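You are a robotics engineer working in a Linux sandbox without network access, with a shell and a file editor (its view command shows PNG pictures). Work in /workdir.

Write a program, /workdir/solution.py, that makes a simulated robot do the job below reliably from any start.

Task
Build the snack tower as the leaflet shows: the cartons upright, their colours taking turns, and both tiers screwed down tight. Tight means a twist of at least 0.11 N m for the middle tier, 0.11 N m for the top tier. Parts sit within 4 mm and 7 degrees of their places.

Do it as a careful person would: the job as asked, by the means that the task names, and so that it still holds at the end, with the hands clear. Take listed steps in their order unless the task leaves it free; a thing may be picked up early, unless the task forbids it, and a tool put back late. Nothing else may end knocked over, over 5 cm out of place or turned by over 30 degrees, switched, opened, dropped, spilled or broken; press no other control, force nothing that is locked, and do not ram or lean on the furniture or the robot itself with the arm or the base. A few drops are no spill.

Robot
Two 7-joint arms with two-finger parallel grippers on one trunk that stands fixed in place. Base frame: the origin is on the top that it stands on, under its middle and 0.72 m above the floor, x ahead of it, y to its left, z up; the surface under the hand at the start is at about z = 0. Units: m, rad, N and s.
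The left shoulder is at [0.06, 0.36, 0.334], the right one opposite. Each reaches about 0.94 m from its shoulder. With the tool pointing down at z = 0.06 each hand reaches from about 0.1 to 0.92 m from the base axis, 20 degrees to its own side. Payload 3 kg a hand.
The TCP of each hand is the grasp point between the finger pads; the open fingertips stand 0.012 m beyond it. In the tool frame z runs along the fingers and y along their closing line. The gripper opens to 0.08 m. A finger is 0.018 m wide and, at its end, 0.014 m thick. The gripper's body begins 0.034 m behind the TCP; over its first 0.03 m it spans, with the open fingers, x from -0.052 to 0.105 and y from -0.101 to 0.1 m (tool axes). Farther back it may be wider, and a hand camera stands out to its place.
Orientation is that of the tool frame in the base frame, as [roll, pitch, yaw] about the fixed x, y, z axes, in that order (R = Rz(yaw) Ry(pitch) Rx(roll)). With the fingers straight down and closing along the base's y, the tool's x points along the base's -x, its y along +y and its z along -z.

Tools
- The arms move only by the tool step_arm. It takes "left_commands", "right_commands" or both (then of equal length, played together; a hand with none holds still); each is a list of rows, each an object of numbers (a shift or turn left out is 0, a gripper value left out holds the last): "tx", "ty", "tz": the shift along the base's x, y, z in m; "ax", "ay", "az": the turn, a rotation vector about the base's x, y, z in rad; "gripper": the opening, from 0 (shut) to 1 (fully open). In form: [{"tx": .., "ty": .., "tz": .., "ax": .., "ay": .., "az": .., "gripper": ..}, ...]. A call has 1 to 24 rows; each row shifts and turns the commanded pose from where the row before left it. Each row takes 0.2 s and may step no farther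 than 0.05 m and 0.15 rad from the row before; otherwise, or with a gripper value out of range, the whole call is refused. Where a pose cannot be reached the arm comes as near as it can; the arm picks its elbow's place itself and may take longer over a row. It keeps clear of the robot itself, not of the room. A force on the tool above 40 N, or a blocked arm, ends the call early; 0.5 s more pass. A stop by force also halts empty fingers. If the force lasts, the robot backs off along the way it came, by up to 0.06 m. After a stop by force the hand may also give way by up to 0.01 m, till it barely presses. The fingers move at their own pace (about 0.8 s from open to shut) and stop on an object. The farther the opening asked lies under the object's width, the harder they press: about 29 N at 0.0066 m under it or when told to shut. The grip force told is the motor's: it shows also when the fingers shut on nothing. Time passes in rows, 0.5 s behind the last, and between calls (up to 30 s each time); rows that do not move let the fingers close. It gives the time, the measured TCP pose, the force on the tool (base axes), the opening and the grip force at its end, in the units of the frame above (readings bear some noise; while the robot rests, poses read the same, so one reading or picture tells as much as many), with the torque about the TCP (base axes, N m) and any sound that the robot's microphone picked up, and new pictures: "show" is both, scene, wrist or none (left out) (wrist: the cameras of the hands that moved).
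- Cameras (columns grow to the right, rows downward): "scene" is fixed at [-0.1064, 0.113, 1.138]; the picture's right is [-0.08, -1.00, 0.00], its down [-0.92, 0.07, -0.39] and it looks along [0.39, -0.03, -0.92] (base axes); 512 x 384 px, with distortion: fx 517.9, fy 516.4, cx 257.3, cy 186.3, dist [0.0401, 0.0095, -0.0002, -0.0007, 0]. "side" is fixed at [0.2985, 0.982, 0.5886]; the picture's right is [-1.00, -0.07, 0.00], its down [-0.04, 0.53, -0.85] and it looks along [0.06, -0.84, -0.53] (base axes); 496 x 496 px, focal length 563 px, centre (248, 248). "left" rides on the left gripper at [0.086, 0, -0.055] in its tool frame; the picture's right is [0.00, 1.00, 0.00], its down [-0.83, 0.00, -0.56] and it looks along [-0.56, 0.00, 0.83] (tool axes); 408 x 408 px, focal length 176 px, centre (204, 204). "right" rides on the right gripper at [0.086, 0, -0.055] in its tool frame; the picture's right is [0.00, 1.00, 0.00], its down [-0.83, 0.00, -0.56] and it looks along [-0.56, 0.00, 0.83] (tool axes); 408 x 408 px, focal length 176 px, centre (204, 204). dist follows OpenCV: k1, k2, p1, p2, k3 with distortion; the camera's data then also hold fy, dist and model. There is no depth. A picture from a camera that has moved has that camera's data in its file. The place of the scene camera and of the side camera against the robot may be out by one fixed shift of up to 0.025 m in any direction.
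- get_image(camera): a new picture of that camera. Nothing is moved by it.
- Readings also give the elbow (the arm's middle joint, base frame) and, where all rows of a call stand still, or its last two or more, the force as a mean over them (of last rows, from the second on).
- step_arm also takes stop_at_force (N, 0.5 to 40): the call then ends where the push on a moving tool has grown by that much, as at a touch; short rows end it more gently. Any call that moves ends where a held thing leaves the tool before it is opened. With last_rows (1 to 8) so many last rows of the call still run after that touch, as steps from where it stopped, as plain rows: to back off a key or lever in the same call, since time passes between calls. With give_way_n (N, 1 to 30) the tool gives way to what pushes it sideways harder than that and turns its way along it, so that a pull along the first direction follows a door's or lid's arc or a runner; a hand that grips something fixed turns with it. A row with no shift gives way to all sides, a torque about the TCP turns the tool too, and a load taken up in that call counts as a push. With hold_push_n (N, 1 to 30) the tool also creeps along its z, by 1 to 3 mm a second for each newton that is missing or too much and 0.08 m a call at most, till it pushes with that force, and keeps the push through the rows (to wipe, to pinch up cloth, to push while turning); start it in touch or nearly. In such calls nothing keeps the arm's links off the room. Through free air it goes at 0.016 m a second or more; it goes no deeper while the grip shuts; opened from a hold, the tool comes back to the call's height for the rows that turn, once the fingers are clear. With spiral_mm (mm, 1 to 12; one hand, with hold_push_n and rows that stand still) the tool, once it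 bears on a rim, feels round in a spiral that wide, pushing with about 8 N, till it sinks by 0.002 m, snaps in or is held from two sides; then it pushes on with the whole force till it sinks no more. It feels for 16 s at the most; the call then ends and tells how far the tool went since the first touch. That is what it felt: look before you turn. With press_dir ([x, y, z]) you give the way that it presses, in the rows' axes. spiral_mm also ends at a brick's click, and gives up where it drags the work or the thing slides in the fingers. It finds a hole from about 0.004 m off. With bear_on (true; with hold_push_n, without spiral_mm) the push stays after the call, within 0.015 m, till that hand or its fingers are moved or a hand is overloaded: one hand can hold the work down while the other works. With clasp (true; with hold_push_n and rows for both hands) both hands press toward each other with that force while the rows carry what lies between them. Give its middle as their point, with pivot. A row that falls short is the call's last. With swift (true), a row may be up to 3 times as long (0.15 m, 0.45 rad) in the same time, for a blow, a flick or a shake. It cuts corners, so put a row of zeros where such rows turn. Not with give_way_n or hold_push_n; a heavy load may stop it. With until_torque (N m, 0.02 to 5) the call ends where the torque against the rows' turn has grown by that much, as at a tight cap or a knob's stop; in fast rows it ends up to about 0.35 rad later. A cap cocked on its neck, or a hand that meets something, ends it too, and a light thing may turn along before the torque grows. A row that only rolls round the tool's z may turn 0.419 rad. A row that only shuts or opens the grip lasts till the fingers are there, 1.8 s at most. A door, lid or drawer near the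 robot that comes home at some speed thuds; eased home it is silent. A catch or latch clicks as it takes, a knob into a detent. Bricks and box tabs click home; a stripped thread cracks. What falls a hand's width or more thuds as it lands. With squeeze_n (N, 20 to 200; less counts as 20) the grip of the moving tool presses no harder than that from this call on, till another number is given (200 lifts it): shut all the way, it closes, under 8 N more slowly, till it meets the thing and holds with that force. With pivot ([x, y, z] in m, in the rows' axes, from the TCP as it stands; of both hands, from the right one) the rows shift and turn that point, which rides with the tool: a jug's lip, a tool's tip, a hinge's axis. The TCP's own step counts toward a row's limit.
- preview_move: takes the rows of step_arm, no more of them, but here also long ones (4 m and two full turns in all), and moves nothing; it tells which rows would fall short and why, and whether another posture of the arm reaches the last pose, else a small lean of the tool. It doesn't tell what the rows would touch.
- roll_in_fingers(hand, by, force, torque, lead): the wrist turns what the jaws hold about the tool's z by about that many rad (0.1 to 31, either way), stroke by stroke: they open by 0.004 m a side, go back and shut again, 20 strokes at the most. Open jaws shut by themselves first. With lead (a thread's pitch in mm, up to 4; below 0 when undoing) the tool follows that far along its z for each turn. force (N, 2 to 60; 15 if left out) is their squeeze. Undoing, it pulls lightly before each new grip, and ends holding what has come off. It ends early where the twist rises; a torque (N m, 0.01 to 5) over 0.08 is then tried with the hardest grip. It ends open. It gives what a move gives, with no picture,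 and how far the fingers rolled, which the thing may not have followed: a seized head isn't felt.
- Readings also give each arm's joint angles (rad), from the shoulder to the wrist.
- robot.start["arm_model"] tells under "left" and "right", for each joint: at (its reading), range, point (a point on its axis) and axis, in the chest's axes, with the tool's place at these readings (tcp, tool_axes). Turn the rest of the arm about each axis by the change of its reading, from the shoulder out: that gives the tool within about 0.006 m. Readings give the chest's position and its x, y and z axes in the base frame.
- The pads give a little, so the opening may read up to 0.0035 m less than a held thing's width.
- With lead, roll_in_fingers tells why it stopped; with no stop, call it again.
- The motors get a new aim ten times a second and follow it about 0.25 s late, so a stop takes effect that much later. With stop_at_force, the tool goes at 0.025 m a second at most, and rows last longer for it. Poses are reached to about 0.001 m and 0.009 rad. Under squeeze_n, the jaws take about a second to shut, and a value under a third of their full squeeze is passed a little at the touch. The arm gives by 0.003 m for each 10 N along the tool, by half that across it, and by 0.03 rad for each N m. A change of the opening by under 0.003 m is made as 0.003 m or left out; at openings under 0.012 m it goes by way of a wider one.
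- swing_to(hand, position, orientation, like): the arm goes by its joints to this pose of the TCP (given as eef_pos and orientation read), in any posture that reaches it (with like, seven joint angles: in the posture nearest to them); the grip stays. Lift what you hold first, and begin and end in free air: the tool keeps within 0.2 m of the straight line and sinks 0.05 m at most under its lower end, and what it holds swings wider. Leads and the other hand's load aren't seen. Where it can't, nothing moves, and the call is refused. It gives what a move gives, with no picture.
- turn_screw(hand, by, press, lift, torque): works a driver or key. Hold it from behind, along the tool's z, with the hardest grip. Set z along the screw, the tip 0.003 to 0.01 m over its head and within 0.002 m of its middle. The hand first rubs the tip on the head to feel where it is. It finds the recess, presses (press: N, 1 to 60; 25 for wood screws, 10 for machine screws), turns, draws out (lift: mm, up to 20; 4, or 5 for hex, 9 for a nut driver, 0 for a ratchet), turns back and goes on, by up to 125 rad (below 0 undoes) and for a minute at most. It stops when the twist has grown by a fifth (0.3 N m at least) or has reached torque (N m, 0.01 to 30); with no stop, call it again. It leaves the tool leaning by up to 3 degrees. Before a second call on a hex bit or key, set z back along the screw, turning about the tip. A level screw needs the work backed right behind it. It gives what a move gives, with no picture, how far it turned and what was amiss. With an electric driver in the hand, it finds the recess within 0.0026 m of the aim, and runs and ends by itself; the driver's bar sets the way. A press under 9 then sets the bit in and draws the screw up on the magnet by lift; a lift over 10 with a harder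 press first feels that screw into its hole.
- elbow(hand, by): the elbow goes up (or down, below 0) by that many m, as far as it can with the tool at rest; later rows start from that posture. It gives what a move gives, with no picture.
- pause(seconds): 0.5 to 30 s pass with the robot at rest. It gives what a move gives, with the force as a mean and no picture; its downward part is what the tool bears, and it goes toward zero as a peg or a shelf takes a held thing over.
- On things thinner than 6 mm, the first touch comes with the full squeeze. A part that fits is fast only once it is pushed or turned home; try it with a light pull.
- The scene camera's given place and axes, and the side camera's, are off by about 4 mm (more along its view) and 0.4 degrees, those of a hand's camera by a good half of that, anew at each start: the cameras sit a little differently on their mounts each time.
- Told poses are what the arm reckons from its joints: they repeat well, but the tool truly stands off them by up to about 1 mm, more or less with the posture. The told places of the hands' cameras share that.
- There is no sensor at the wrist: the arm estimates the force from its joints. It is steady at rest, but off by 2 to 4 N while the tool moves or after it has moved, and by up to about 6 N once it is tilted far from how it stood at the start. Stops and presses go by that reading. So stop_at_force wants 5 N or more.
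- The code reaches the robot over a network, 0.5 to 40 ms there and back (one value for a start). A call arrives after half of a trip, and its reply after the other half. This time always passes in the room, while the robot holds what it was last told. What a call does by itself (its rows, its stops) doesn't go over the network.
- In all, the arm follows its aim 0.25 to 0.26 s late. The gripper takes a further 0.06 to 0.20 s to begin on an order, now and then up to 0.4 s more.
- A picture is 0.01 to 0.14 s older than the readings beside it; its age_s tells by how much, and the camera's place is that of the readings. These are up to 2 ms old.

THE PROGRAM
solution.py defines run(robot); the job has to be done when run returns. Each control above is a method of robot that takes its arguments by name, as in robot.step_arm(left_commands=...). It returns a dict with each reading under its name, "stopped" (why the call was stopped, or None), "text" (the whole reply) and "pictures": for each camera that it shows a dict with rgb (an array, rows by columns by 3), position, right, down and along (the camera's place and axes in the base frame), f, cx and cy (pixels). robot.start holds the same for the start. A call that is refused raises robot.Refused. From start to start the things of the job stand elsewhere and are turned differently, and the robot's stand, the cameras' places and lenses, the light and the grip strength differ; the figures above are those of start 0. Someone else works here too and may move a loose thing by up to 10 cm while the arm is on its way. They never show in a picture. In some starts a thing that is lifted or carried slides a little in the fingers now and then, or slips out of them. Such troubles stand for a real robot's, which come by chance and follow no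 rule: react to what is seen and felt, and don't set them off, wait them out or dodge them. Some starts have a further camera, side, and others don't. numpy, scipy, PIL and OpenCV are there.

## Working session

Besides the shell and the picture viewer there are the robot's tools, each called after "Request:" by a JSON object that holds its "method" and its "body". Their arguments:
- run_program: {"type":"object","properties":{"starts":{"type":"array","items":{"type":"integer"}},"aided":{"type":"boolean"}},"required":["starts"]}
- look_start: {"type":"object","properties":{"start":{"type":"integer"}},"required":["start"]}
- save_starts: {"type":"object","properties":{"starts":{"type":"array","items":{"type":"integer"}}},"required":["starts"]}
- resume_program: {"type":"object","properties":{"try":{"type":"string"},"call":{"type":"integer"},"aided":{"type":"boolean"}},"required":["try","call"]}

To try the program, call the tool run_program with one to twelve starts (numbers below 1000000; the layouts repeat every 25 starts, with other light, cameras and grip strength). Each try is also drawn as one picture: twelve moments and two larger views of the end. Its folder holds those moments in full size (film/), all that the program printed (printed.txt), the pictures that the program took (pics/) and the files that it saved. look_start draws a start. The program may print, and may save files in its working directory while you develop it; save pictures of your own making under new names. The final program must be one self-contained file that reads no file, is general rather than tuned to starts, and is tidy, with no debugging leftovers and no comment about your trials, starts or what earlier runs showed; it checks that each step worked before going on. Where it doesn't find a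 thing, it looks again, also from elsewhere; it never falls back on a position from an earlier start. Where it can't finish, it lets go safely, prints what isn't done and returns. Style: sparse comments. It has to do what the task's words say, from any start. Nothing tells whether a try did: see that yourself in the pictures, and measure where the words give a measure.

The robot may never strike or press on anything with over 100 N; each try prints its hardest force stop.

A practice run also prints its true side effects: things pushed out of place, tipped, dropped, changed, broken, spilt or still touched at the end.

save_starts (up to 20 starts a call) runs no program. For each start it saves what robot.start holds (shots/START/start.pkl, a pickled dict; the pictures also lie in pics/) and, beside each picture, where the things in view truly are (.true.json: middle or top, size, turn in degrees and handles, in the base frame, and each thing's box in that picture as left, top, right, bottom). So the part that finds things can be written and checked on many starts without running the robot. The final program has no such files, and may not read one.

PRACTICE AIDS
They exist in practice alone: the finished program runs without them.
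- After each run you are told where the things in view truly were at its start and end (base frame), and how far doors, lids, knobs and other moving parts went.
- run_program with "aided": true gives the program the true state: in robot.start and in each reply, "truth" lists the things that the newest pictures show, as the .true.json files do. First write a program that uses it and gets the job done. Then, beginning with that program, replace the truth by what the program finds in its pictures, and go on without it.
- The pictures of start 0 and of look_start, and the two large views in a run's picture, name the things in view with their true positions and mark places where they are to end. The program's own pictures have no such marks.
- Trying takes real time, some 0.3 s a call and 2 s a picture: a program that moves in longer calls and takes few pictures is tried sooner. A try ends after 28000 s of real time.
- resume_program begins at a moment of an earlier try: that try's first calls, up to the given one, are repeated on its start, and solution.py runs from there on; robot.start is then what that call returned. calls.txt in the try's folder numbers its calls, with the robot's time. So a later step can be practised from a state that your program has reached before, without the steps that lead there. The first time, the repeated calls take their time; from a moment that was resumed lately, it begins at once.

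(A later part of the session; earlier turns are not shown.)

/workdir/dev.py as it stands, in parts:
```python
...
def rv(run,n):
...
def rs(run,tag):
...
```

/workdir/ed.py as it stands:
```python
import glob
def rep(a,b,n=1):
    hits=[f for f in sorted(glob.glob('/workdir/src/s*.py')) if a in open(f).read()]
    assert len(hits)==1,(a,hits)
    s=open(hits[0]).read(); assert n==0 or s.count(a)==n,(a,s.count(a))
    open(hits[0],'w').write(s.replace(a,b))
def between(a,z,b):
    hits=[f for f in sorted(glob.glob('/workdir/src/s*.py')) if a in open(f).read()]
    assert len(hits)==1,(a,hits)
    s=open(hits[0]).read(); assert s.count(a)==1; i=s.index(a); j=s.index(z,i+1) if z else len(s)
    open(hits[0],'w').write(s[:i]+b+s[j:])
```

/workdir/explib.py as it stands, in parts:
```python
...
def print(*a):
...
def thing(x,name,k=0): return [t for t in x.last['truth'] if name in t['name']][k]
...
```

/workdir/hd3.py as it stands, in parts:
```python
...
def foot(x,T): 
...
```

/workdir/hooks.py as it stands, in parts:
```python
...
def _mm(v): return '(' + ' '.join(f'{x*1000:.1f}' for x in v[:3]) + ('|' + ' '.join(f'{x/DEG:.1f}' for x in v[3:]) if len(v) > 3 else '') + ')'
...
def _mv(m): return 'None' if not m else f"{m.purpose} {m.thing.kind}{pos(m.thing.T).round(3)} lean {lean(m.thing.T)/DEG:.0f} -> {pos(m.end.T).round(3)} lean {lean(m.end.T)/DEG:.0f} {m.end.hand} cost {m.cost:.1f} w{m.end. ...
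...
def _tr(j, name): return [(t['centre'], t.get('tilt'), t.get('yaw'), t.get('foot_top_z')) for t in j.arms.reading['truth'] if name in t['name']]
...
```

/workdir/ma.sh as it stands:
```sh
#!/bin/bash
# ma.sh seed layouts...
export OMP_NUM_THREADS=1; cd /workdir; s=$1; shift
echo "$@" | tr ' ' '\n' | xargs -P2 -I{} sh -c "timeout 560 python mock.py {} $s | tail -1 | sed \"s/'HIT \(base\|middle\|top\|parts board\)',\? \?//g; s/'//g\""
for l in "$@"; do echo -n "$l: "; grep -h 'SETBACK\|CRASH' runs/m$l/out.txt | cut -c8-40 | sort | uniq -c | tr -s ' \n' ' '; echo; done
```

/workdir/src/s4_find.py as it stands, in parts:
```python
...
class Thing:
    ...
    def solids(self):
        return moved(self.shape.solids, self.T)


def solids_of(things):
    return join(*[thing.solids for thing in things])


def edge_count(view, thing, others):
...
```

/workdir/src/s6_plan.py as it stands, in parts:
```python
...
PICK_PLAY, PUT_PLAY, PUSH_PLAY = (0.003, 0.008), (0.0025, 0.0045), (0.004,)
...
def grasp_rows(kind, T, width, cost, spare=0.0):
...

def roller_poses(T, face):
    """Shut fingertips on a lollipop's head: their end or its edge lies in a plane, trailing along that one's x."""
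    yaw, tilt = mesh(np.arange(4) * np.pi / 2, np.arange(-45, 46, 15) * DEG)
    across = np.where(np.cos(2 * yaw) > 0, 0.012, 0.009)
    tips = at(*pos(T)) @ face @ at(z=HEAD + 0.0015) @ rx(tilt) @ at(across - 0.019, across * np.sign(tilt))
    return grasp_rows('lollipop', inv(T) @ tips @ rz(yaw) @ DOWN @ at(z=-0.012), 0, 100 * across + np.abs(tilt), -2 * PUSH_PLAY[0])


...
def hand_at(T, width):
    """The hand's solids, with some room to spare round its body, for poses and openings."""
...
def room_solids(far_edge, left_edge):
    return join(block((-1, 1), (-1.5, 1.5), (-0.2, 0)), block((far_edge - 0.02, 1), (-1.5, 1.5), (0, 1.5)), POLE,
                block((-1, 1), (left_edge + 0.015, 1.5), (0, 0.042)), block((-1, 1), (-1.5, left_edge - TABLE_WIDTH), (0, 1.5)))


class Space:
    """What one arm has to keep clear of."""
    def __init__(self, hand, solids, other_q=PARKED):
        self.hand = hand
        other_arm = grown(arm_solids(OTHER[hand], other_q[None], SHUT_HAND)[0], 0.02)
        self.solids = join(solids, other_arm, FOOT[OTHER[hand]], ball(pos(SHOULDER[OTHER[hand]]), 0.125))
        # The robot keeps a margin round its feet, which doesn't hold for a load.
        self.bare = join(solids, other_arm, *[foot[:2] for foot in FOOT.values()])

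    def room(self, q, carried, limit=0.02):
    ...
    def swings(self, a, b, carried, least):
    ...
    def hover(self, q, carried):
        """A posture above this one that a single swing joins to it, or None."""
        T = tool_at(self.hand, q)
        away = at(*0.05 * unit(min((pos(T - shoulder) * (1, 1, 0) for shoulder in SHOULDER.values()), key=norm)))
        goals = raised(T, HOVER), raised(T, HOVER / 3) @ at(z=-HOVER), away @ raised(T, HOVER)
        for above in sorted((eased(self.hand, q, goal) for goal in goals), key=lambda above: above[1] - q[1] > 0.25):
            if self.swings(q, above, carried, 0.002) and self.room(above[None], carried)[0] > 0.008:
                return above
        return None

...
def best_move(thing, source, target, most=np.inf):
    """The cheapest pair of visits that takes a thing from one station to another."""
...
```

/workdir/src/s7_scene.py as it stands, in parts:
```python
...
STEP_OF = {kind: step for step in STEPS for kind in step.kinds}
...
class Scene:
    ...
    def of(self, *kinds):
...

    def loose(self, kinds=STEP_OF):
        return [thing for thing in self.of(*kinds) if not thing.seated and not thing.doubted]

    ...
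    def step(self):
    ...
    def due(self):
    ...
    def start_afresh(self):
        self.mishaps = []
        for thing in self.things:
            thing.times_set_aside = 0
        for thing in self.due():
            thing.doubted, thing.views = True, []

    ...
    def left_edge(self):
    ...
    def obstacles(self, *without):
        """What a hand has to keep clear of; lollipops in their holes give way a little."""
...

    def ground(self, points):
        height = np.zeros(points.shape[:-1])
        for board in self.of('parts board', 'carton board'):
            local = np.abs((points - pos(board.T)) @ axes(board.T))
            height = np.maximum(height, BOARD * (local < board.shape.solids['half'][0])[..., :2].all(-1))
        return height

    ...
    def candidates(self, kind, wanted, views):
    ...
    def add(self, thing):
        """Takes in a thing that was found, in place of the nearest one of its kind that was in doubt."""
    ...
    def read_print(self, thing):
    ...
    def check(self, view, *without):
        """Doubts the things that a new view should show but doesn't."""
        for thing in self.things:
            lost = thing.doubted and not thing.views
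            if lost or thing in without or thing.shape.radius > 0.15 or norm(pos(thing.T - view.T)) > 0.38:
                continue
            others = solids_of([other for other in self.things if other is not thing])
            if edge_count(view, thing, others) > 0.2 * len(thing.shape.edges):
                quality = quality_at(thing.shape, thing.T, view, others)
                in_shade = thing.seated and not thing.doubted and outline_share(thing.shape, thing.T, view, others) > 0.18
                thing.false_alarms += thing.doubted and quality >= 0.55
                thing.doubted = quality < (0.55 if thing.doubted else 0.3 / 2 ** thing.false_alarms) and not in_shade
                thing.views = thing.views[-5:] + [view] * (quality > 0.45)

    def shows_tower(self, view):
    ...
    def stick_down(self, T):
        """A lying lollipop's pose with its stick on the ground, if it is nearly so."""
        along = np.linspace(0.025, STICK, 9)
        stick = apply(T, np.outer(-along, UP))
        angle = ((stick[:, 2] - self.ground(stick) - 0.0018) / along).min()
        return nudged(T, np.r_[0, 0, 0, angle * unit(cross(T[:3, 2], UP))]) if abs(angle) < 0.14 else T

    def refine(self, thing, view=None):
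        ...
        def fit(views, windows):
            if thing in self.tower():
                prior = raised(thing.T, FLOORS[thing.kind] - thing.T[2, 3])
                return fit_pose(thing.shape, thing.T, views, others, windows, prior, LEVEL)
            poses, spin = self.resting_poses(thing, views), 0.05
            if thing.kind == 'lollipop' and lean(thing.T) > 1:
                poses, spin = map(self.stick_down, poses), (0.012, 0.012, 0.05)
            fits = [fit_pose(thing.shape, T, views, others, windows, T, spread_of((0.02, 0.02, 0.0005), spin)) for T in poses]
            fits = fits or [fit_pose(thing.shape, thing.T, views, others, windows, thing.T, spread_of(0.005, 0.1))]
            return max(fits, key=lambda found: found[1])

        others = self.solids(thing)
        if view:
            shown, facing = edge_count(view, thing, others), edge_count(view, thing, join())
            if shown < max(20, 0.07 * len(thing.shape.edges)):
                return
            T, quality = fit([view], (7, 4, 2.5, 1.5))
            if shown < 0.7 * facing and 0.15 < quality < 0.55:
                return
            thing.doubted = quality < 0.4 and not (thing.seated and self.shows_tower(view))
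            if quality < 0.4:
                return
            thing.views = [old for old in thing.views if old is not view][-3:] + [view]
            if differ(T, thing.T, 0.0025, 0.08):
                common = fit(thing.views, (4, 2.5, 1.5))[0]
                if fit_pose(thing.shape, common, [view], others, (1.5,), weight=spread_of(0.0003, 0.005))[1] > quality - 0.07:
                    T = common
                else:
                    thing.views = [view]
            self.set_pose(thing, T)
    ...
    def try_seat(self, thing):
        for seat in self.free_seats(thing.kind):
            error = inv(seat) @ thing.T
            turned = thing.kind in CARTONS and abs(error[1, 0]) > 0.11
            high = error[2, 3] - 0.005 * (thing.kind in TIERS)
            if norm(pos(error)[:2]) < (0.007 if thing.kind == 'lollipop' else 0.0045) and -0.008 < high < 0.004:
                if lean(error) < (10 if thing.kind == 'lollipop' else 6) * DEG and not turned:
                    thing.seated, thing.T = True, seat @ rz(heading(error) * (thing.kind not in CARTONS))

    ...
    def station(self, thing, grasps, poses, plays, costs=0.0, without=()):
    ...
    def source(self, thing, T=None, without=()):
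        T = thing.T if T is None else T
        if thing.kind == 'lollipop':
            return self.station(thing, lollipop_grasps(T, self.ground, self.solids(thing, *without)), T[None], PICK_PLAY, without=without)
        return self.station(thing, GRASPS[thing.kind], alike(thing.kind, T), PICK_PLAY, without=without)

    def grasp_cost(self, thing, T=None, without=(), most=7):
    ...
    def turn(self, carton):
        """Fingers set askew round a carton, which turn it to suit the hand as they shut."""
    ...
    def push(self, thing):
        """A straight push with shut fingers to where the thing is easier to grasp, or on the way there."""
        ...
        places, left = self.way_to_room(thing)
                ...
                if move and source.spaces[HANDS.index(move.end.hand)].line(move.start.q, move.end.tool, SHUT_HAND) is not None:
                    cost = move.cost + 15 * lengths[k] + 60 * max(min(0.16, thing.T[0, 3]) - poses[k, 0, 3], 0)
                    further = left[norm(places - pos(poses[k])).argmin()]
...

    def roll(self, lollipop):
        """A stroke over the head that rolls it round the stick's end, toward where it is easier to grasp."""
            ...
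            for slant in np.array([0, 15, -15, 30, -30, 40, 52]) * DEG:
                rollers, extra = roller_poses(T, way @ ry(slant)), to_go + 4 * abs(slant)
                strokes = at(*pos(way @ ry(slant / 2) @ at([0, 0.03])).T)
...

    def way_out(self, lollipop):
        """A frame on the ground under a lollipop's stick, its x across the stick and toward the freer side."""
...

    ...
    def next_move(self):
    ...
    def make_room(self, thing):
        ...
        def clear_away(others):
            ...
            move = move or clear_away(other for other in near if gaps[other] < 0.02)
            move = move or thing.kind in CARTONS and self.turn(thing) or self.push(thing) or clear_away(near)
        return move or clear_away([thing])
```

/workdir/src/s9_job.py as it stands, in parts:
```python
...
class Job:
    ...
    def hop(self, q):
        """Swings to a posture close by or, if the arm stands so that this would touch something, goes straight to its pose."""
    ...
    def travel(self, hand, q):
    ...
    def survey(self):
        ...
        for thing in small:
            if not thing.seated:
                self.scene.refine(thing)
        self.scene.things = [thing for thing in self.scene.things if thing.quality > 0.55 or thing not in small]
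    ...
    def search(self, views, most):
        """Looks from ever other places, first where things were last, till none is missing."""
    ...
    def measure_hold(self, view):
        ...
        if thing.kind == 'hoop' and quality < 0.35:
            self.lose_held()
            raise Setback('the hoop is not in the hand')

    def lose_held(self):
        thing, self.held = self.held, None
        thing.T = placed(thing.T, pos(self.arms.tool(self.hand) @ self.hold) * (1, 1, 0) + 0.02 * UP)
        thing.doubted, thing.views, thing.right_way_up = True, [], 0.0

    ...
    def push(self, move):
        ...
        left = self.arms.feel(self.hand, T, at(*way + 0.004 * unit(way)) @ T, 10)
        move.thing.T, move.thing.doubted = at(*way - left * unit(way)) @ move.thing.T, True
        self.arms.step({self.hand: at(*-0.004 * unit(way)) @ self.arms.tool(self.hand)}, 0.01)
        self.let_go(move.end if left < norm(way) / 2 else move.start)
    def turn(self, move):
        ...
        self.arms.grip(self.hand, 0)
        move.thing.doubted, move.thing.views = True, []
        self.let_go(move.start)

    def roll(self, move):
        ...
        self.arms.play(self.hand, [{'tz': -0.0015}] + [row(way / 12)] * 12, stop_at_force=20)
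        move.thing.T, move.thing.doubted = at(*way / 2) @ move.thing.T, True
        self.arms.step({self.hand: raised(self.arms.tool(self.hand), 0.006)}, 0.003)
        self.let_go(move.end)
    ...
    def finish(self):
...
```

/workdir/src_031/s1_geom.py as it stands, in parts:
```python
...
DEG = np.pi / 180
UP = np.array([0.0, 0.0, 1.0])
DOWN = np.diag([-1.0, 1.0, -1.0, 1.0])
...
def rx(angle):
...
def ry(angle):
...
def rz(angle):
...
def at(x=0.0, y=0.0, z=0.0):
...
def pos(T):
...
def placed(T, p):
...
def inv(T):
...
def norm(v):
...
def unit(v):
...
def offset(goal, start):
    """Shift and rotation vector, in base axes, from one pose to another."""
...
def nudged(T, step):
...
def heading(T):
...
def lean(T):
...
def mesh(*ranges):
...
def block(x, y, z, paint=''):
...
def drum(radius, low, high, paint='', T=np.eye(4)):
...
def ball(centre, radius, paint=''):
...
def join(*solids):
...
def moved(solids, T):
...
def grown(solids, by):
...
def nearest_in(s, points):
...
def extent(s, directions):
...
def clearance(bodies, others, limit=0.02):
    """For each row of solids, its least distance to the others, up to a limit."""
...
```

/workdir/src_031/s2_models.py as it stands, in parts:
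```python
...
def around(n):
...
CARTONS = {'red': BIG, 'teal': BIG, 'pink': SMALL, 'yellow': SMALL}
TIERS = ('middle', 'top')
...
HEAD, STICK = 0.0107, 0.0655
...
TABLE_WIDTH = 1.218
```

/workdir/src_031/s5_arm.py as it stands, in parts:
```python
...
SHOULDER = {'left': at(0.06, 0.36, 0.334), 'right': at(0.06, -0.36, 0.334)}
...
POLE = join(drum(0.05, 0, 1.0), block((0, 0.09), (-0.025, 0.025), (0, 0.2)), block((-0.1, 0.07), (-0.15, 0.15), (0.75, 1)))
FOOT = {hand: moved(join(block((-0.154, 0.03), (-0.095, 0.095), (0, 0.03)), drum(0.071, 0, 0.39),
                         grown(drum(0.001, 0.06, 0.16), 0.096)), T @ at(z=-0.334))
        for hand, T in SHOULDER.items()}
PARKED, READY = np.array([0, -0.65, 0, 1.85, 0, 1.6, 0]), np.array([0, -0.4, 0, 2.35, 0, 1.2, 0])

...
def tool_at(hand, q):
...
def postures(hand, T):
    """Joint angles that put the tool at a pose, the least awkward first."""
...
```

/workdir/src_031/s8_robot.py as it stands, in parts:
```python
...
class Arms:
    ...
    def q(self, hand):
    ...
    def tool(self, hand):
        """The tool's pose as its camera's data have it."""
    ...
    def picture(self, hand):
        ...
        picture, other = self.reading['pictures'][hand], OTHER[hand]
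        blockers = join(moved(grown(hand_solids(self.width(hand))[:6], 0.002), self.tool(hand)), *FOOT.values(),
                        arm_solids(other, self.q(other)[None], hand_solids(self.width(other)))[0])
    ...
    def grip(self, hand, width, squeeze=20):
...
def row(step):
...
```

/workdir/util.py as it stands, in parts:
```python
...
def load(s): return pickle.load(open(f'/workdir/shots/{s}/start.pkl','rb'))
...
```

```bash
cd /workdir && export OMP_NUM_THREADS=1 && cat > a1.py <<'E'
from dev import *
sc=rs('031_start149',51); q=sc.d['q']['left']
T=tool_at('left',q); w=np.r_[-.028,-.0409,-.0882,2.7*DEG,5.2*DEG,-1.5*DEG]
C=moved(sc.held.shape.solids,sc.d['hold'])
print([round(1000*clearance(moved(C,nudged(T,w*s)[None]),sc.obstacles(sc.held),.1)[0],1) for s in np.arange(0,1.01,.1)])
E
python a1.py; sed -n 1,238p src/s1_geom.py | sed -n 60,238p
```

```text
[np.float64(12.2), np.float64(3.7), np.float64(5.5), np.float64(-0.5), np.float64(4.6), np.float64(4.0), np.float64(4.2), np.float64(4.7), np.float64(5.3), np.float64(6.2), np.float64(9.1)]
    return T


def inv(T):
    return np.linalg.inv(T)


def apply(T, points):
    return points @ axes(T).swapaxes(-1, -2) + pos(T)[..., None, :]


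def norm(v):
    return np.sqrt(np.einsum('...i,...i', v, v))


def unit(v):
    return v / np.maximum(norm(v), 1e-12)[..., None]


def dot(a, b):
    return np.einsum('...i,...i', a, b)


def cross(a, b):
    return a[..., [1, 2, 0]] * b[..., [2, 0, 1]] - a[..., [2, 0, 1]] * b[..., [1, 2, 0]]


def offset(goal, start):
    """Shift and rotation vector, in base axes, from one pose to another."""
    spin = Rotation.from_matrix(axes(goal) @ axes(start).swapaxes(-1, -2)).as_rotvec()
    return np.concatenate([pos(goal) - pos(start), spin], -1)


def differ(a, b, shift, spin):
    way = offset(a, b)
    return norm(way[:3]) > shift or norm(way[3:]) > spin


def nudged(T, step):
    out = placed(T, pos(T) + step[:3])
    out[:3, :3] = Rotation.from_rotvec(step[3:]).as_matrix() @ axes(T)
    return out


def heading(T):
    return np.arctan2(T[..., 1, 0], T[..., 0, 0])


def pointing(T):
    return np.arctan2(T[..., 1, 2], T[..., 0, 2])


def lean(T):
    return np.arccos(np.clip(T[..., 2, 2], -1, 1))


def raised(T, by):
    return at(z=by) @ T


def level(T):
    return at(*pos(T)) @ rz(heading(T))


def mesh(*ranges):
    return [g.ravel() for g in np.meshgrid(*ranges, indexing='ij')]


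# A solid is a box or a z-cylinder with these half sizes, grown by a radius.
SOLID = np.dtype([('T', float, (4, 4)), ('half', float, 3), ('round', bool), ('grow', float), ('paint', 'U6')])


def box(T, size, paint=''):
    T = T.reshape(-1, 4, 4)
    s = np.zeros(len(T), SOLID)
    s['T'], s['half'], s['paint'] = T, np.array(size) / 2, paint
    return s


def block(x, y, z, paint=''):
    return box(at(np.mean(x), np.mean(y), np.mean(z)), (np.ptp(x), np.ptp(y), np.ptp(z)), paint)


def drum(radius, low, high, paint='', T=np.eye(4)):
    s = box(T @ at(z=(low + high) / 2), (2 * radius, 2 * radius, high - low), paint)
    s['round'] = True
    return s


def ball(centre, radius, paint=''):
    s = box(at(*centre), (0, 0, 0), paint)
    s['grow'] = radius
    return s


def join(*solids):
    return np.concatenate(solids, -1) if solids else np.zeros(0, SOLID)


def moved(solids, T):
    out = np.broadcast_to(solids, T.shape[:-2] + solids.shape[-1:]).copy()
    out['T'] = T[..., None, :, :] @ solids['T']
    return out


def grown(solids, by):
    out = solids.copy()
    out['grow'] += by
    return out


def nearest_in(s, points):
    R, half = axes(s['T']), s['half']
    p = ((points - pos(s['T']))[:, None] @ R)[:, 0]
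    q = np.clip(p, -half, half)
    scale = np.minimum(1, half[:, 0] / np.maximum(norm(p[:, :2]), 1e-9))
    q[:, :2] = np.where(s['round'][:, None], p[:, :2] * scale[:, None], q[:, :2])
    return (R @ q[..., None])[..., 0] + pos(s['T'])


def extent(s, directions):
    local, half = np.abs(directions @ axes(s['T'])), s['half'][:, None]
    flat = np.where(s['round'][:, None], half[..., 0] * norm(local[..., :2]), dot(local[..., :2], half[..., :2]))
    return flat + local[..., 2] * half[..., 2] + s['grow'][:, None]


def gaps(a, b):
    """Lower bounds on the distances of pairs of solids, by separating axes."""
    p = pos(a['T'])
    for _ in range(2):
        q = nearest_in(b, p)
        p = nearest_in(a, q)
    u, v = axes(a['T']).swapaxes(1, 2), axes(b['T']).swapaxes(1, 2)
    crossed = cross(u[:, :, None], v[:, None]).reshape(-1, 9, 3)
    n = unit(np.concatenate([u, v, crossed, (p - q)[:, None], (p - nearest_in(b, p))[:, None]], 1) + 1e-9 * UP)
    return (np.abs(dot(n, (pos(a['T']) - pos(b['T']))[:, None])) - extent(a, n) - extent(b, n)).max(1)


def clearance(bodies, others, limit=0.02):
    """For each row of solids, its least distance to the others, up to a limit."""
    out = np.full(len(bodies), float(limit))
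    flat = bodies.ravel()
    if len(flat) == 0 or len(others) == 0:
        return out
    centres, radii = pos(flat['T']), norm(flat['half']) + flat['grow']
    spans, middles = extent(others, np.eye(3)[None]) + limit, pos(others['T'])
    low, high = (centres - radii[:, None]).min(0), (centres + radii[:, None]).max(0)
    own = extent(flat, np.eye(3)[None])
    pairs = [(np.flatnonzero((np.abs(centres - middles[k]) < own + spans[k]).all(1)), k)
             for k in np.flatnonzero(((middles + spans > low) & (middles - spans < high)).all(1))]
    if not any(len(i) for i, _ in pairs):
        return out
    i, k = np.concatenate([i for i, _ in pairs]), np.concatenate([np.full(len(i), k) for i, k in pairs])
    row = i // bodies.shape[1]
    apart = norm(centres[i] - nearest_in(others[k], centres[i])) - others['grow'][k]
    np.minimum.at(out, row, apart - (flat['half'].min(1) + flat['grow'])[i])
    unsure = (apart - radii[i] < out[row] - 1e-9) & (out[row] > -0.004)
    if unsure.any():
        np.minimum.at(out, row[unsure], gaps(flat[i[unsure]], others[k[unsure]]))
    return out


def ray_spans(origin, directions, s):
    """Where rays (rows) enter and leave solids (columns); entry > exit is a miss."""
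    R, half = axes(s['T']), s['half'] + s['grow'][:, None]
    o = ((origin - pos(s['T']))[:, None] @ R)[:, 0]
    d = (directions @ R).swapaxes(0, 1) + 1e-12
    a, b = (-half - o) / d, (half - o) / d
    enter, leave = np.minimum(a, b).max(2), np.maximum(a, b).min(2)
    is_ball = ~s['half'].any(1)
    curved = s['round'] | is_ball
    keep = np.stack([curved, curved, is_ball], 1)[curved]
    o, d = o[curved] * keep, d[:, curved] * keep
    middle = -dot(o, d) / dot(d, d)
    square = middle ** 2 - (dot(o, o) - half[curved, 0] ** 2) / dot(d, d)
    root = np.sign(square) * np.sqrt(np.abs(square))
    enter[:, curved] = np.maximum(enter[:, curved], middle - root)
    leave[:, curved] = np.minimum(leave[:, curved], middle + root)
    return enter, leave
```

```bash
cd /workdir && export OMP_NUM_THREADS=1 && cat > e1.py <<'E'
from ed import *
rep('''            if self.swings(q, above, carried, 0.002) and self.room(above[None], carried)[0] > 0.008:
                return above''','''            straight = np.array([nudged(T, way) for way in np.linspace(0, offset(tool_at(self.hand, above), T), 12)[1:]])
            if clearance(moved(carried, straight), self.bare, 0.003).min() > 0.002 and self.swings(q, above, carried, 0.002):
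                if self.room(above[None], carried)[0] > 0.008:
                    return above''')
rep("block((-1, 1), (left_edge + 0.015, 1.5), (0, 0.042)), block(","block((-1, far_edge - 0.14), (left_edge + 0.015, 1.5), (0, 0.042)),\n                block(")
rep('''FOOT = {hand: moved(join(block((-0.154, 0.03), (-0.095, 0.095), (0, 0.03)), drum(0.071, 0, 0.39),
                         grown(drum(0.001, 0.06, 0.16), 0.096)), T @ at(z=-0.334))
        for hand, T in SHOULDER.items()}
''','''# An arm's foot, with the margin that the robot keeps between it and the hands.
FOOT = {hand: moved(join(block((-0.154, 0.03), (-0.095, 0.095), (0, 0.03)), drum(0.071, 0, 0.39),
                         grown(drum(0.001, 0.06, 0.16), 0.096)), T @ at(z=-0.334))
        for hand, T in SHOULDER.items()}
BARE_FEET = join(*[foot[:2] for foot in FOOT.values()])
''')
rep('''        # The robot keeps a margin round its feet, which doesn't hold for a load.
        self.bare = join(solids, other_arm, *[foot[:2] for foot in FOOT.values()])''','''        self.bare = join(solids, other_arm, BARE_FEET)''')
rep("self.tool(hand)), *FOOT.values(),","self.tool(hand)), BARE_FEET,")
# parts that are shut in
rep('''    def loose(self, kinds=STEP_OF):''','''    def shut_in(self):
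        """The parts that a tier keeps in their places."""
        floors = [STEP_OF[tier.kind].carrier for tier in self.of(*TIERS) if tier.seated]
        return [thing for thing in self.of('hoop', *CARTONS) if thing.seated and STEP_OF[thing.kind].carrier in floors]

    def loose(self, kinds=STEP_OF):''')
rep("if lost or thing in without or thing.shape.radius","if lost or thing in (*without, *self.shut_in()) or thing.shape.radius")
# lollipops
rep("if abs(angle) < 0.14 else T","if abs(angle) < 0.14 and lean(T) > 1 else T")
rep("""            if thing.kind == 'lollipop' and lean(thing.T) > 1:
""","""            if thing.kind == 'lollipop':
""")
rep('''            thing.doubted = quality < 0.4 and not (thing.seated and self.shows_tower(view))
            if quality < 0.4:
                return''','''            least = 0.53 if thing.kind == 'lollipop' and lean(T) > 1 and not thing.false_alarms else 0.4
            thing.doubted = quality < least and not (thing.seated and self.shows_tower(view))
            if quality < least:
                return''')
rep('''            if norm(pos(error)[:2]) < (0.007 if thing.kind == 'lollipop' else 0.0045) and -0.008 < high < 0.004:
                if lean(error) < (10 if thing.kind == 'lollipop' else 6) * DEG and not turned:
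                    thing.seated, thing.T = True, seat @ rz(heading(error) * (thing.kind not in CARTONS))''',
'''            shift, slant = (0.007, 15 * DEG) if thing.kind == 'lollipop' else (0.0045, 6 * DEG)
            if norm(pos(error)[:2]) < shift and -0.008 < high < 0.004 and lean(error) < slant and not turned:
                sway = at(*pos(error)[:2] * (thing.kind == 'lollipop'))
                thing.seated, thing.T = True, seat @ sway @ rz(heading(error) * (thing.kind not in CARTONS))''')
rep('''            self.lose_held()
        if self.bumped:''','''            self.lose_held()
        for lollipop in scene.loose(['lollipop']) * (not self.held):
            scene.try_seat(lollipop)
        if self.bumped:''')
rep('''        move.thing.T, move.thing.doubted = at(*way - left * unit(way)) @ move.thing.T, True
''','''        move.thing.lose(way - left * unit(way))
''')
rep('''        move.thing.doubted, move.thing.views = True, []
''','''        move.thing.lose()
''')
rep('''        move.thing.T, move.thing.doubted = at(*way / 2) @ move.thing.T, True
''','''        move.thing.lose(way / 2)
''')
rep('''        if not thing.seated:
            thing.doubted, thing.views = True, []''','''        if not thing.seated:
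            thing.lose()''')
rep('''        for thing in self.due():
            thing.doubted, thing.views = True, []''','''        for thing in self.due():
            thing.lose()''')
rep('''        thing.T = placed(thing.T, pos(self.arms.tool(self.hand) @ self.hold) * (1, 1, 0) + 0.02 * UP)
        thing.doubted, thing.views, thing.right_way_up = True, [], 0.0''','''        thing.lose(pos(self.arms.tool(self.hand) @ self.hold) * (1, 1, 0) + 0.02 * UP - pos(thing.T))''')
rep('''        return moved(self.shape.solids, self.T)

''','''        return moved(self.shape.solids, self.T)

    def lose(self, shift=(0, 0, 0)):
        """Marks it as one that has to be found afresh, about so far from where it was."""
        self.T, self.doubted, self.views, self.right_way_up = at(*shift) @ self.T, True, [], 0.0

''')
# pushes keep off the table's rim
rep("60 * max(min(0.16, thing.T[0, 3]) - poses[k, 0, 3], 0)","60 * max(self.outlying(poses[k]) - self.outlying(thing.T), 0)")
rep('''    def ground(self, points):''','''    def outlying(self, T):
        """How far a pose is beyond the part of the table that the hands reach well."""
        x, y = T[0, 3], self.left_edge() - T[1, 3]
        return max(0.16 - x, 0, x - self.far_edge + 0.12) + max(0.08 - y, 0, y - TABLE_WIDTH + 0.12)

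    def ground(self, points):''')
# dragging
rep('''def roller_poses(T, face):
    """Shut fingertips on a lollipop's head: their end or its edge lies in a plane, trailing along that one's x."""''',
'''def roller_poses(thing, face):
    """Shut fingertips on a thing: their end or its edge lies in a plane, trailing along that one's x."""''')
rep("at(*pos(T)) @ face @ at(z=HEAD + 0.0015) @ rx(tilt)","at(*pos(thing.T)) @ face @ at(z=0.0015) @ rx(tilt)")
rep("grasp_rows('lollipop', inv(T) @ tips @","grasp_rows(thing.kind, inv(thing.T) @ tips @")
rep("roller_poses(T, way @ ry(slant))","roller_poses(lollipop, way @ ry(slant) @ at(z=HEAD))")
rep('''    def way_out(self, lollipop):''','''    def drag(self, carton):
        """A stroke that presses on a lying carton and draws it toward the freest side."""
        solids, top = join(self.obstacles(carton), *FOOT.values()), extent(carton.solids, UP[None, None])[0, 0]
        probes = moved(ball((0.05, 0, 0.15), 0), at(*pos(carton.T)) @ around(12))
        way = around(12)[np.argmax(clearance(probes, solids[1:], 0.3) - [self.outlying(T) for T in probes['T'][:, 0]])]
        faces = [way @ at(0.012, 0, top) @ ry(slant * DEG) @ at(0.009 if slant else 0) for slant in (0, 15, 30, 45)]
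        rollers = np.concatenate([roller_poses(carton, face) for face in faces])
        ends = [self.station(carton, rollers, at(*length * way[:3, 0]) @ carton.T[None], PUSH_PLAY) for length in (0, 0.045)]
        move = best_move(carton, *ends) if top < 0.013 else None
        return move and move._replace(purpose='roll')

    def way_out(self, lollipop):''')
E
python e1.py; grep -n "def roller_poses" -A8 src/s6_plan.py
```

```text
80:def roller_poses(thing, face):
81-    """Shut fingertips on a thing: their end or its edge lies in a plane, trailing along that one's x."""
82-    yaw, tilt = mesh(np.arange(4) * np.pi / 2, np.arange(-45, 46, 15) * DEG)
83-    across = np.where(np.cos(2 * yaw) > 0, 0.012, 0.009)
84-    tips = at(*pos(thing.T)) @ face @ at(z=0.0015) @ rx(tilt) @ at(across - 0.019, across * np.sign(tilt))
85-    return grasp_rows(thing.kind, inv(thing.T) @ tips @ rz(yaw) @ DOWN @ at(z=-0.012), 0, 100 * across + np.abs(tilt), -2 * PUSH_PLAY[0])
86-
87-
88-def pusher_poses(thing, way, ground):
```

```bash
cd /workdir && export OMP_NUM_THREADS=1 && cat > e1.py <<'E'
from ed import *
rep('''def roller_poses(thing, face):
    """Shut fingertips on a thing: their''','''def roller_poses(T, face):
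    """Shut fingertips on a lollipop's head: their''')
rep("at(*pos(thing.T)) @ face @ at(z=0.0015) @ rx(tilt)","at(*pos(T)) @ face @ at(z=HEAD + 0.0015) @ rx(tilt)")
rep("grasp_rows(thing.kind, inv(thing.T) @ tips @","grasp_rows('lollipop', inv(T) @ tips @")
rep("roller_poses(lollipop, way @ ry(slant) @ at(z=HEAD))","roller_poses(T, way @ ry(slant))")
rep('''def pusher_poses(thing''','''def presser_poses(carton, spot):
    """Shut fingertips with their lowest edge over a spot."""
    side, tilt, yaw = mesh(np.arange(0, 360, 30) * DEG, np.arange(10, 56, 15) * DEG, [0, np.pi])
    tips = at(*spot + 0.0015 * UP) @ rz(side) @ ry(tilt) @ at(-0.009)
    return grasp_rows(carton.kind, inv(carton.T) @ tips @ rz(yaw) @ DOWN @ at(z=-0.012), 0, tilt, -2 * PUSH_PLAY[0])


def pusher_poses(thing''')
between('''        faces = [way @ at(0.012''','''        move = best_move(carton, *ends) if''','''        pressers = presser_poses(carton, pos(carton.T) + pos(way @ at(0.012, 0, top)))
        ends = [self.station(carton, pressers, at(*length * way[:3, 0]) @ carton.T[None], PUSH_PLAY) for length in (0, 0.045)]
''')
rep('''            move = move or thing.kind in CARTONS and self.turn(thing) or self.push(thing) or clear_away(near)''',
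'''            ways = (self.turn, self.push, self.drag) if thing.kind in CARTONS else (self.push,)
            move = move or next(filter(None, (way(thing) for way in ways)), None) or clear_away(near)''')
E
python e1.py; cat > a1.py <<'E'
from dev import *
def mv(m): return 'None' if not m else f"{m.purpose} {m.thing.kind}{pos(m.thing.T).round(3)} -> {pos(m.end.T).round(3)} {m.end.hand} cost {m.cost:.1f} w{m.end.grasp['width']*1000:.0f} open {m.start.opening*1000:.0f} tilt {180-lean(m.start.tool)/DEG:.0f} z {m.start.tool[2,3]:.4f} q {m.start.q.round(1)}"
if __name__=='__main__':
  for r,n in (('031_start126','f68'),('031_start126','f78'),('031_start140',215)):
    sc=rs(r,n); sc.mishaps=[]; t=sc.due()[0]; print(r,n,sc.grasp_cost(t,most=20),mv(sc.next_move()), t.kind in CARTONS and mv(sc.drag(t)))
  sc=rs('031_start149',112); V=[rv('031_start149',n) for n in (110,111,112,113,114)]
  for v in V: v.blockers=v.blockers[v.blockers['grow']<.09]
  f=sc.candidates('pink',1,V)
  sc.add(f[0]); sc.read_print(f[0]); print(sc.grasp_cost(f[0],most=20),mv(sc.next_move()))
E
cp a1.py mvs.py; python a1.py; sed -n 355,362p runs/031_start149/calls.txt | cut -c1-150; cat mkexp.py
```

```text
031_start126 f68 0.47644971229355926 aside red[0.648 0.423 0.011] -> [0.58  0.39  0.011] left cost 3.6 w48 open 64 tilt 10 z 0.0192 q [-0.2  0.6  0.1  2.2  0.2  0.1 -0.5] roll red[0.648 0.423 0.011] -> [0.603 0.423 0.011] left cost 0.3 w0 open 0 tilt 10 z 0.0377 q [-0.1  0.6  0.   2.2  0.1  0.2 -0.2]
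031_start126 f78 0.5214611401094214 aside red[0.648 0.474 0.01 ] -> [0.58  0.39  0.011] left cost 3.7 w48 open 64 tilt 0 z 0.0183 q [-0.2  0.6 -0.   2.1  0.   0.4 -0.3] roll red[0.648 0.474 0.01 ] -> [0.609 0.452 0.01 ] left cost 0.3 w0 open 0 tilt 10 z 0.0363 q [-0.2  0.6  0.   2.1  0.1  0.2 -0.3]
031_start140 215 inf roll lollipop[ 0.208 -0.332  0.011] -> [ 0.181 -0.342  0.019] left cost 10.5 w0 open 0 tilt 30 z 0.0287 q [ 1.   1.   0.3  1.5  0.4  0.8 -1.9] False
inf None
355 571.3 s swing_to
356 574.2 s swing_to
357 575.4 s step_arm
358 575.4 s get_image
359 579.4 s step_arm
360 579.4 s get_image
361 581.8 s swing_to
362 584.1 s swing_to
import glob,sys
s=''.join(open(f).read() for f in sorted(glob.glob('/workdir/src/s[0-9]*.py')))+open('/workdir/hooks.py').read()+'_LIMIT = 3000\n'+sys.stdin.read()
open('/workdir/solution.py','w').write(s); compile(s,'solution.py','exec')
```

```bash
cd /workdir && export OMP_NUM_THREADS=1 && cat > e1.py <<'E'
from ed import *
rep('''        pressers = presser_poses(carton, pos(carton.T) + pos(way @ at(0.012, 0, top)))
''','''        rim = nearest_in(carton.solids, pos(carton.T)[None] + 0.04 * way[:3, 0])[0] - pos(carton.T)
        pressers = presser_poses(carton, pos(carton.T) + rim - 0.006 * unit(rim) + top * UP)
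''')
E
python e1.py; cat > a2.py <<'E'
from mvs import *
import sys
rng=np.random.default_rng(int(sys.argv[1]))
sc=rs('031_start149',108); sc.mishaps=[]; t=sc.due()[0]; T0=t.T
for k in range(14):
    r,a=rng.uniform(.075,.14),rng.uniform(-1.3,1.3)
    t.T=at(.06+r*np.cos(a),.36+r*np.sin(a),.0085)@rz(rng.uniform(0,6.3))@placed(T0,0)
    if k==0 and sys.argv[1]=='0': t.T=placed(T0,np.array([.1257,.319,.0085]))
    g=sc.grasp_cost(t); o=[f'{r:.3f} {a:.1f} g{g:.1f}']
    if not np.isfinite(g): o+=[bool(sc.turn(t)),bool(sc.push(t)),mv(sc.drag(t))[:90]]
    print(*o,flush=True)
E
timeout 500 python a2.py 0 > o0.txt & timeout 500 python a2.py 1 > o1.txt; wait; cat o0.txt o1.txt
```

```text
0.116 -0.6 ginf False False None
0.076 0.8 ginf False False None
0.114 0.6 g3.4
0.136 0.8 g3.3
0.131 -1.2 g3.4
0.086 0.9 ginf False False None
0.094 -0.2 ginf False False None
0.083 0.4 ginf False False None
0.115 -0.3 ginf False True roll pink[0.17  0.326 0.008] -> [0.209 0.303 0.008] right cost 1.2 w0 open 0 tilt 25 z 0.0
0.139 0.5 g3.4
0.120 -0.3 ginf False True roll pink[0.175 0.326 0.008] -> [0.214 0.303 0.008] left cost 2.2 w0 open 0 tilt 55 z 0.03
0.122 0.1 g3.9
0.107 1.0 ginf False False roll pink[0.116 0.45  0.008] -> [0.155 0.473 0.008] left cost 2.2 w0 open 0 tilt 55 z 0.03
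0.098 0.2 ginf False False None
0.108 1.2 ginf False False roll pink[0.102 0.46  0.008] -> [0.141 0.482 0.008] left cost 2.2 w0 open 0 tilt 55 z 0.03
0.137 -0.5 g1.4
0.129 -0.2 g2.5
0.077 0.7 ginf False False None
0.096 0.7 ginf False False None
0.104 -1.0 ginf False False None
0.088 -0.6 ginf False False None
0.093 -0.0 ginf False False None
0.138 0.6 g3.1
0.093 -0.9 ginf False False None
0.109 -1.0 ginf False False None
0.125 0.3 g3.5
0.078 0.1 ginf False False None
0.079 0.4 ginf False False None
```

```bash
cd /workdir && export OMP_NUM_THREADS=1 && python mkexp.py <<'E'
def run(robot):
    j = Job(robot); j.survey(); a = j.arms
    for hand, ang, tilt, yaw in (('right', -1.0, 55, 0), ('right', -1.0, 70, 0), ('left', -0.9, 55, 0)):
        def pose(r): return at(.06, .36, .02) @ rz(ang) @ at(r) @ ry(tilt * DEG) @ at(-.009) @ rz(yaw) @ DOWN @ at(z=-.012)
        try:
            a.grip(hand, 0); sp = Space(hand, j.scene.obstacles())
            Q = postures(hand, pose(.12)); Q = Q[sp.room(Q, hand_at(np.eye(4), 0)) > .003]
            if not len(Q): print(hand, tilt, 'no posture'); continue
            h = sp.hover(Q[0], hand_at(np.eye(4), 0)); j.travel(hand, h); j.hop(Q[0])
            for r in (.11, .105, .1, .095, .09):
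                rows = [row(offset(pose(r), a.tool(hand)))]
                txt = robot.preview_move(**{hand + '_commands': rows})['text']
                st = a.step({hand: pose(r)}, .003, stop_at_force=7)
                print(hand, tilt, r, _mm(pos(pose(r) - a.tool(hand))), round(clearance(hand_at(pose(r)[None], [0]), FOOT['left'])[0], 4), str(st)[:60], txt[:110].replace('\n', ' '))
            a.step({hand: pose(.12)}, .005); j.hop(h)
        except Exception as e: print('ERR', repr(e))
    j.finish()
E
python - <<'E'
import pickle,glob
import numpy as np
for n in range(25):
    w=pickle.load(open(f'/workdir/worlds/{n}.pkl','rb'))
    d=min(np.hypot(T[0,3]-.15,T[1,3]-.22) for k,T in w if k in('red','teal','pink','yellow','base'))
    print(n,round(d,2),end='; ')
E
```

```text
0 0.13; 1 0.12; 2 0.11; 3 0.11; 4 0.12; 5 0.11; 6 0.07; 7 0.03; 8 0.14; 9 0.06; 10 0.07; 11 0.06; 12 0.11; 13 0.1; 14 0.1; 15 0.17; 16 0.04; 17 0.05; 18 0.06; 19 0.12; 20 0.07; 21 0.08; 22 0.1; 23 0.12; 24 0.07; 
```

Request:
{"method": "run_program", "body": {"starts": [15], "aided": true}}

```text
start 15: the program ran to its end; ended at 37 s after 23 calls; force stops 0; side effects: none; picture: runs/032_start15/film.png
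truly, at the start (base frame, m): gold tower base middle [0.316, 0.092, 0.062], turned -10.0 degrees; red biscuit carton middle [0.422, 0.591, 0.011], turned 140.0 degrees; teal biscuit carton middle [0.25, 0.507, 0.052], turned 84.0 degrees; red biscuit carton middle [0.416, 0.315, 0.052], turned 14.0 degrees; teal biscuit carton middle [0.303, 0.369, 0.052], turned 173.0 degrees; red biscuit carton middle [0.48, 0.331, 0.011], turned -176.0 degrees; teal biscuit carton middle [0.314, 0.273, 0.052], turned -176.0 degrees; pink sweet carton middle [0.365, 0.461, 0.036], turned 56.0 degrees; yellow sweet carton middle [0.234, 0.389, 0.036], turned 157.0 degrees; pink sweet carton middle [0.445, 0.478, 0.036], turned 110.0 degrees; yellow sweet carton middle [0.447, 0.549, 0.033], turned -91.0 degrees; purple ribbon hoop middle [0.392, -0.323, 0.019], turned 105.0 degrees; orange lollipop middle [0.177, -0.362, 0.007], turned -28.0 degrees; orange lollipop middle [0.238, -0.269, 0.015], turned -8.0 degrees; orange lollipop middle [0.421, -0.177, 0.015], turned 16.0 degrees; middle tier middle [0.234, -0.125, 0.047], turned -178.0 degrees
truly, at the end (base frame, m): gold tower base middle [0.316, 0.092, 0.062], turned -10.0 degrees; red biscuit carton middle [0.422, 0.591, 0.011], turned 140.0 degrees; teal biscuit carton middle [0.25, 0.507, 0.052], turned 84.0 degrees; red biscuit carton middle [0.416, 0.315, 0.052], turned 14.0 degrees; teal biscuit carton middle [0.303, 0.369, 0.052], turned 173.0 degrees; red biscuit carton middle [0.48, 0.331, 0.011], turned -176.0 degrees; teal biscuit carton middle [0.314, 0.273, 0.052], turned -176.0 degrees; pink sweet carton middle [0.365, 0.461, 0.036], turned 56.0 degrees; yellow sweet carton middle [0.234, 0.389, 0.036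], turned 157.0 degrees; pink sweet carton middle [0.445, 0.478, 0.036], turned 110.0 degrees; yellow sweet carton middle [0.447, 0.549, 0.033], turned -91.0 degrees; purple ribbon hoop middle [0.392, -0.323, 0.019], turned 105.0 degrees; orange lollipop middle [0.177, -0.362, 0.007], turned -28.0 degrees; orange lollipop middle [0.238, -0.269, 0.015], turned -8.0 degrees; orange lollipop middle [0.421, -0.177, 0.015], turned 16.0 degrees; middle tier middle [0.234, -0.125, 0.047], turned -178.0 degrees
right 55 no posture
right 70 no posture
left 55 no posture
Not done: 3 x red carton, 3 x teal carton, 1 x hoop, 1 x middle tier (screwed tight), 2 x pink carton, 2 x yellow carton, 1 x top tier (screwed tight), 3 x lollipop
```

Request:
{"method": "save_starts", "body": {"starts": [200,201,202,203,204,205,206,207,208,209,210,211,212,213,214,215,216,217,218,219]}}

```text
shots/200: start.pkl, pics/000_scene.true.json, pics/000_right.true.json, pics/000_left.true.json, pics/000_side.true.json
shots/201: start.pkl, pics/000_scene.true.json, pics/000_right.true.json, pics/000_left.true.json, pics/000_side.true.json
shots/202: start.pkl, pics/000_scene.true.json, pics/000_right.true.json, pics/000_left.true.json, pics/000_side.true.json
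shots/203: start.pkl, pics/000_scene.true.json, pics/000_right.true.json, pics/000_left.true.json, pics/000_side.true.json
shots/204: start.pkl, pics/000_scene.true.json, pics/000_right.true.json, pics/000_left.true.json, pics/000_side.true.json
shots/205: start.pkl, pics/000_scene.true.json, pics/000_right.true.json, pics/000_left.true.json, pics/000_side.true.json
shots/206: start.pkl, pics/000_scene.true.json, pics/000_right.true.json, pics/000_left.true.json, pics/000_side.true.json
shots/207: start.pkl, pics/000_scene.true.json, pics/000_right.true.json, pics/000_left.true.json, pics/000_side.true.json
shots/208: start.pkl, pics/000_scene.true.json, pics/000_right.true.json, pics/000_left.true.json, pics/000_side.true.json
shots/209: start.pkl, pics/000_scene.true.json, pics/000_right.true.json, pics/000_left.true.json, pics/000_side.true.json
shots/210: start.pkl, pics/000_scene.true.json, pics/000_right.true.json, pics/000_left.true.json, pics/000_side.true.json
shots/211: start.pkl, pics/000_scene.true.json, pics/000_right.true.json, pics/000_left.true.json, pics/000_side.true.json
shots/212: start.pkl, pics/000_scene.true.json, pics/000_right.true.json, pics/000_left.true.json, pics/000_side.true.json
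shots/213: start.pkl, pics/000_scene.true.json, pics/000_right.true.json, pics/000_left.true.json, pics/000_side.true.json
shots/214: start.pkl, pics/000_scene.true.json, pics/000_right.true.json, pics/000_left.true.json, pics/000_side.true.json
shots/215: start.pkl, pics/000_scene.true.json, pics/000_right.true.json, pics/000_left.true.json, pics/000_side.true.json
shots/216: start.pkl, pics/000_scene.true.json, pics/000_right.true.json, pics/000_left.true.json, pics/000_side.true.json
shots/217: start.pkl, pics/000_scene.true.json, pics/000_right.true.json, pics/000_left.true.json, pics/000_side.true.json
shots/218: start.pkl, pics/000_scene.true.json, pics/000_right.true.json, pics/000_left.true.json, pics/000_side.true.json
shots/219: start.pkl, pics/000_scene.true.json, pics/000_right.true.json, pics/000_left.true.json, pics/000_side.true.json
```

```bash
cd /workdir && cat > a3.py <<'E'
import json,glob,numpy as np,os
def tr(s):
    out={}
    for f in glob.glob(f'shots/{s}/pics/*.true.json'):
        d=json.load(open(f)); d=d if isinstance(d,list) else d.get('things',d.get('truth'))
        for t in d:
            c=t.get('centre') or t.get('middle')
            if c: out[(t['name'],tuple(c))]=1
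    return list(out)
for s in list(range(200,220))+[25,26,27,28,29,50,51,52,1000,1001,1002]:
    A,B=tr(s),tr(s%25); D=[]
    for n,c in A:
        d=min([np.linalg.norm(np.subtract(c,c2)) for n2,c2 in B if n2==n] or [9])
        if d>.006: D.append(f'{n.split()[0]}:{d*1000:.0f}')
    print(s,len(A),len(B),*D,'|',*[f'({c[0]:.2f},{c[1]:.2f})' for n,c in A if 'orange' in n and np.hypot(c[0]-.06,c[1]+.36)<.2])
E
python a3.py
```

```text
200 16 16 | (0.20,-0.29)
201 16 16 |
202 16 16 | (0.16,-0.50)
203 16 16 |
204 16 16 |
205 16 16 | (0.24,-0.42) (0.23,-0.35)
206 16 16 | (0.17,-0.45)
207 16 16 | (0.16,-0.52) (0.23,-0.46)
208 16 16 |
209 16 16 |
210 16 16 |
211 16 16 | (0.23,-0.35)
212 16 16 | (0.25,-0.37) (0.18,-0.29)
213 16 16 | (0.17,-0.27)
214 16 16 | (0.24,-0.41)
215 16 16 | (0.18,-0.36)
216 16 16 | (0.22,-0.35) (0.23,-0.40)
217 16 16 | (0.21,-0.48)
218 16 16 |
219 16 16 | (0.22,-0.29)
25 16 16 | (0.20,-0.29)
26 16 16 |
27 16 16 | (0.15,-0.50)
28 16 16 top:9000 |
29 16 16 |
50 16 16 | (0.20,-0.29)
51 16 16 |
52 16 16 | (0.16,-0.50)
1000 16 16 | (0.20,-0.29)
1001 16 16 |
1002 16 16 | (0.16,-0.50)
```

```bash
cd /workdir && cat > lay.py <<'E'
import glob,re,collections,sys
R=collections.defaultdict(list)
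for f in sorted(glob.glob('runs/0[2-9][0-9]_start*/out.txt')):
    r=f.split('/')[1]; n=int(re.search(r'start(\d+)',r)[1]); s=open(f).read()
    if int(r[:3])<int(sys.argv[1]) or 'MOVE' not in s: continue
    p=open(f.replace('out.txt','printed.txt')).read()
    t=re.findall(r'^   \d+ ([\d.]+) ',s,re.M)[-1]
    R[n%25].append(f"{r[:3]}/{n}:{'ok' if 'is built' in p else 'FAIL'} {float(t):.0f}s sb{s.count('SETBACK')}")
for k in range(25): print(k,' | '.join(R[k]))
E
python lay.py 24
```

```text
0 028/75:ok 842s sb1 | 031/125:ok 998s sb2
1 028/76:ok 953s sb16 | 031/126:FAIL 414s sb2
2 031/127:ok 988s sb5
3 025/3:FAIL 65s sb21 | 027/28:FAIL 451s sb1 | 028/53:FAIL 1910s sb7 | 030/53:ok 1636s sb17
4 028/54:FAIL 291s sb0 | 030/54:ok 1258s sb10
5 028/55:ok 1117s sb20 | 031/130:ok 991s sb3
6 028/56:FAIL 1151s sb6 | 030/56:ok 1612s sb28
7 027/32:ok 732s sb14 | 028/57:ok 946s sb8 | 031/132:ok 1102s sb7
8 031/133:ok 918s sb4
9 028/59:FAIL 634s sb7 | 030/59:ok 1215s sb8
10 030/35:ok 1254s sb5
11 025/11:FAIL 208s sb0 | 027/36:ok 406s sb1 | 028/61:ok 1185s sb11 | 031/136:ok 1229s sb6
12 025/12:FAIL 237s sb4 | 027/37:FAIL 396s sb1 | 031/137:ok 1037s sb7
13 030/38:ok 1190s sb9
14 031/139:ok 838s sb3
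15 028/65:ok 1131s sb3 | 031/140:FAIL 2233s sb25
16 025/16:FAIL 282s sb13 | 027/41:ok 1029s sb15 | 028/66:ok 1439s sb16 | 031/141:ok 1020s sb1
17 030/42:ok 1171s sb5
18 030/43:ok 1095s sb4
19 030/44:ok 858s sb2
20 030/45:ok 1452s sb25
21 028/71:ok 2327s sb88 | 030/71:FAIL 3126s sb51
22 
23 030/48:ok 984s sb2
24 027/49:ok 540s sb2 | 031/149:FAIL 943s sb4
```

```bash
cd /workdir && export OMP_NUM_THREADS=1 && python mkexp.py <<'E'
def run(robot):
    j = Job(robot); j.survey(); a = j.arms
    for k in range(2):
        t = max([t for t in j.scene.of('red') if lean(t.T) > 1], key=lambda t: t.T[1, 3])
        m = j.scene.drag(t)
        if k: j.scene.mishaps += [j.aim] * 3; m = j.scene.drag(t)
        print(_mv(m)); j.roll(m); j.search([], 5)
        print([c[0] for c in _tr(j, 'red')])
    for hand, ang, tilt in (('right', -1.0, 50), ('left', -0.9, 50)):
        try:
            a.grip(hand, 0); sp = Space(hand, j.scene.obstacles()); F = hand_at(np.eye(4), 0)
            for yaw in (0, np.pi):
                def pose(r): return at(.06, .36, .02) @ rz(ang) @ at(r) @ ry(tilt * DEG) @ at(-.009) @ rz(yaw) @ DOWN @ at(z=-.012)
                Q = postures(hand, pose(.12)); Q = Q[sp.room(Q, F) > .003] if len(Q) else Q
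                if len(Q): break
            else: print(hand, tilt, 'no posture'); continue
            h = sp.hover(Q[0], F); j.travel(hand, h); j.hop(Q[0])
            for r in (.11, .105, .1, .095):
                st = a.step({hand: pose(r)}, .003, stop_at_force=7)
                print(hand, tilt, r, _mm(pos(pose(r) - a.tool(hand))), round(clearance(hand_at(pose(r)[None], [0]), FOOT['left'])[0], 4), str(st)[:60])
            a.step({hand: pose(.12)}, .005); j.hop(h)
        except Exception as e: print('ERR', repr(e))
    j.finish()
E
(timeout 500 ./ma.sh 0 22 21 > ma.txt 2>&1 &) 
```

```text
(no output)
```

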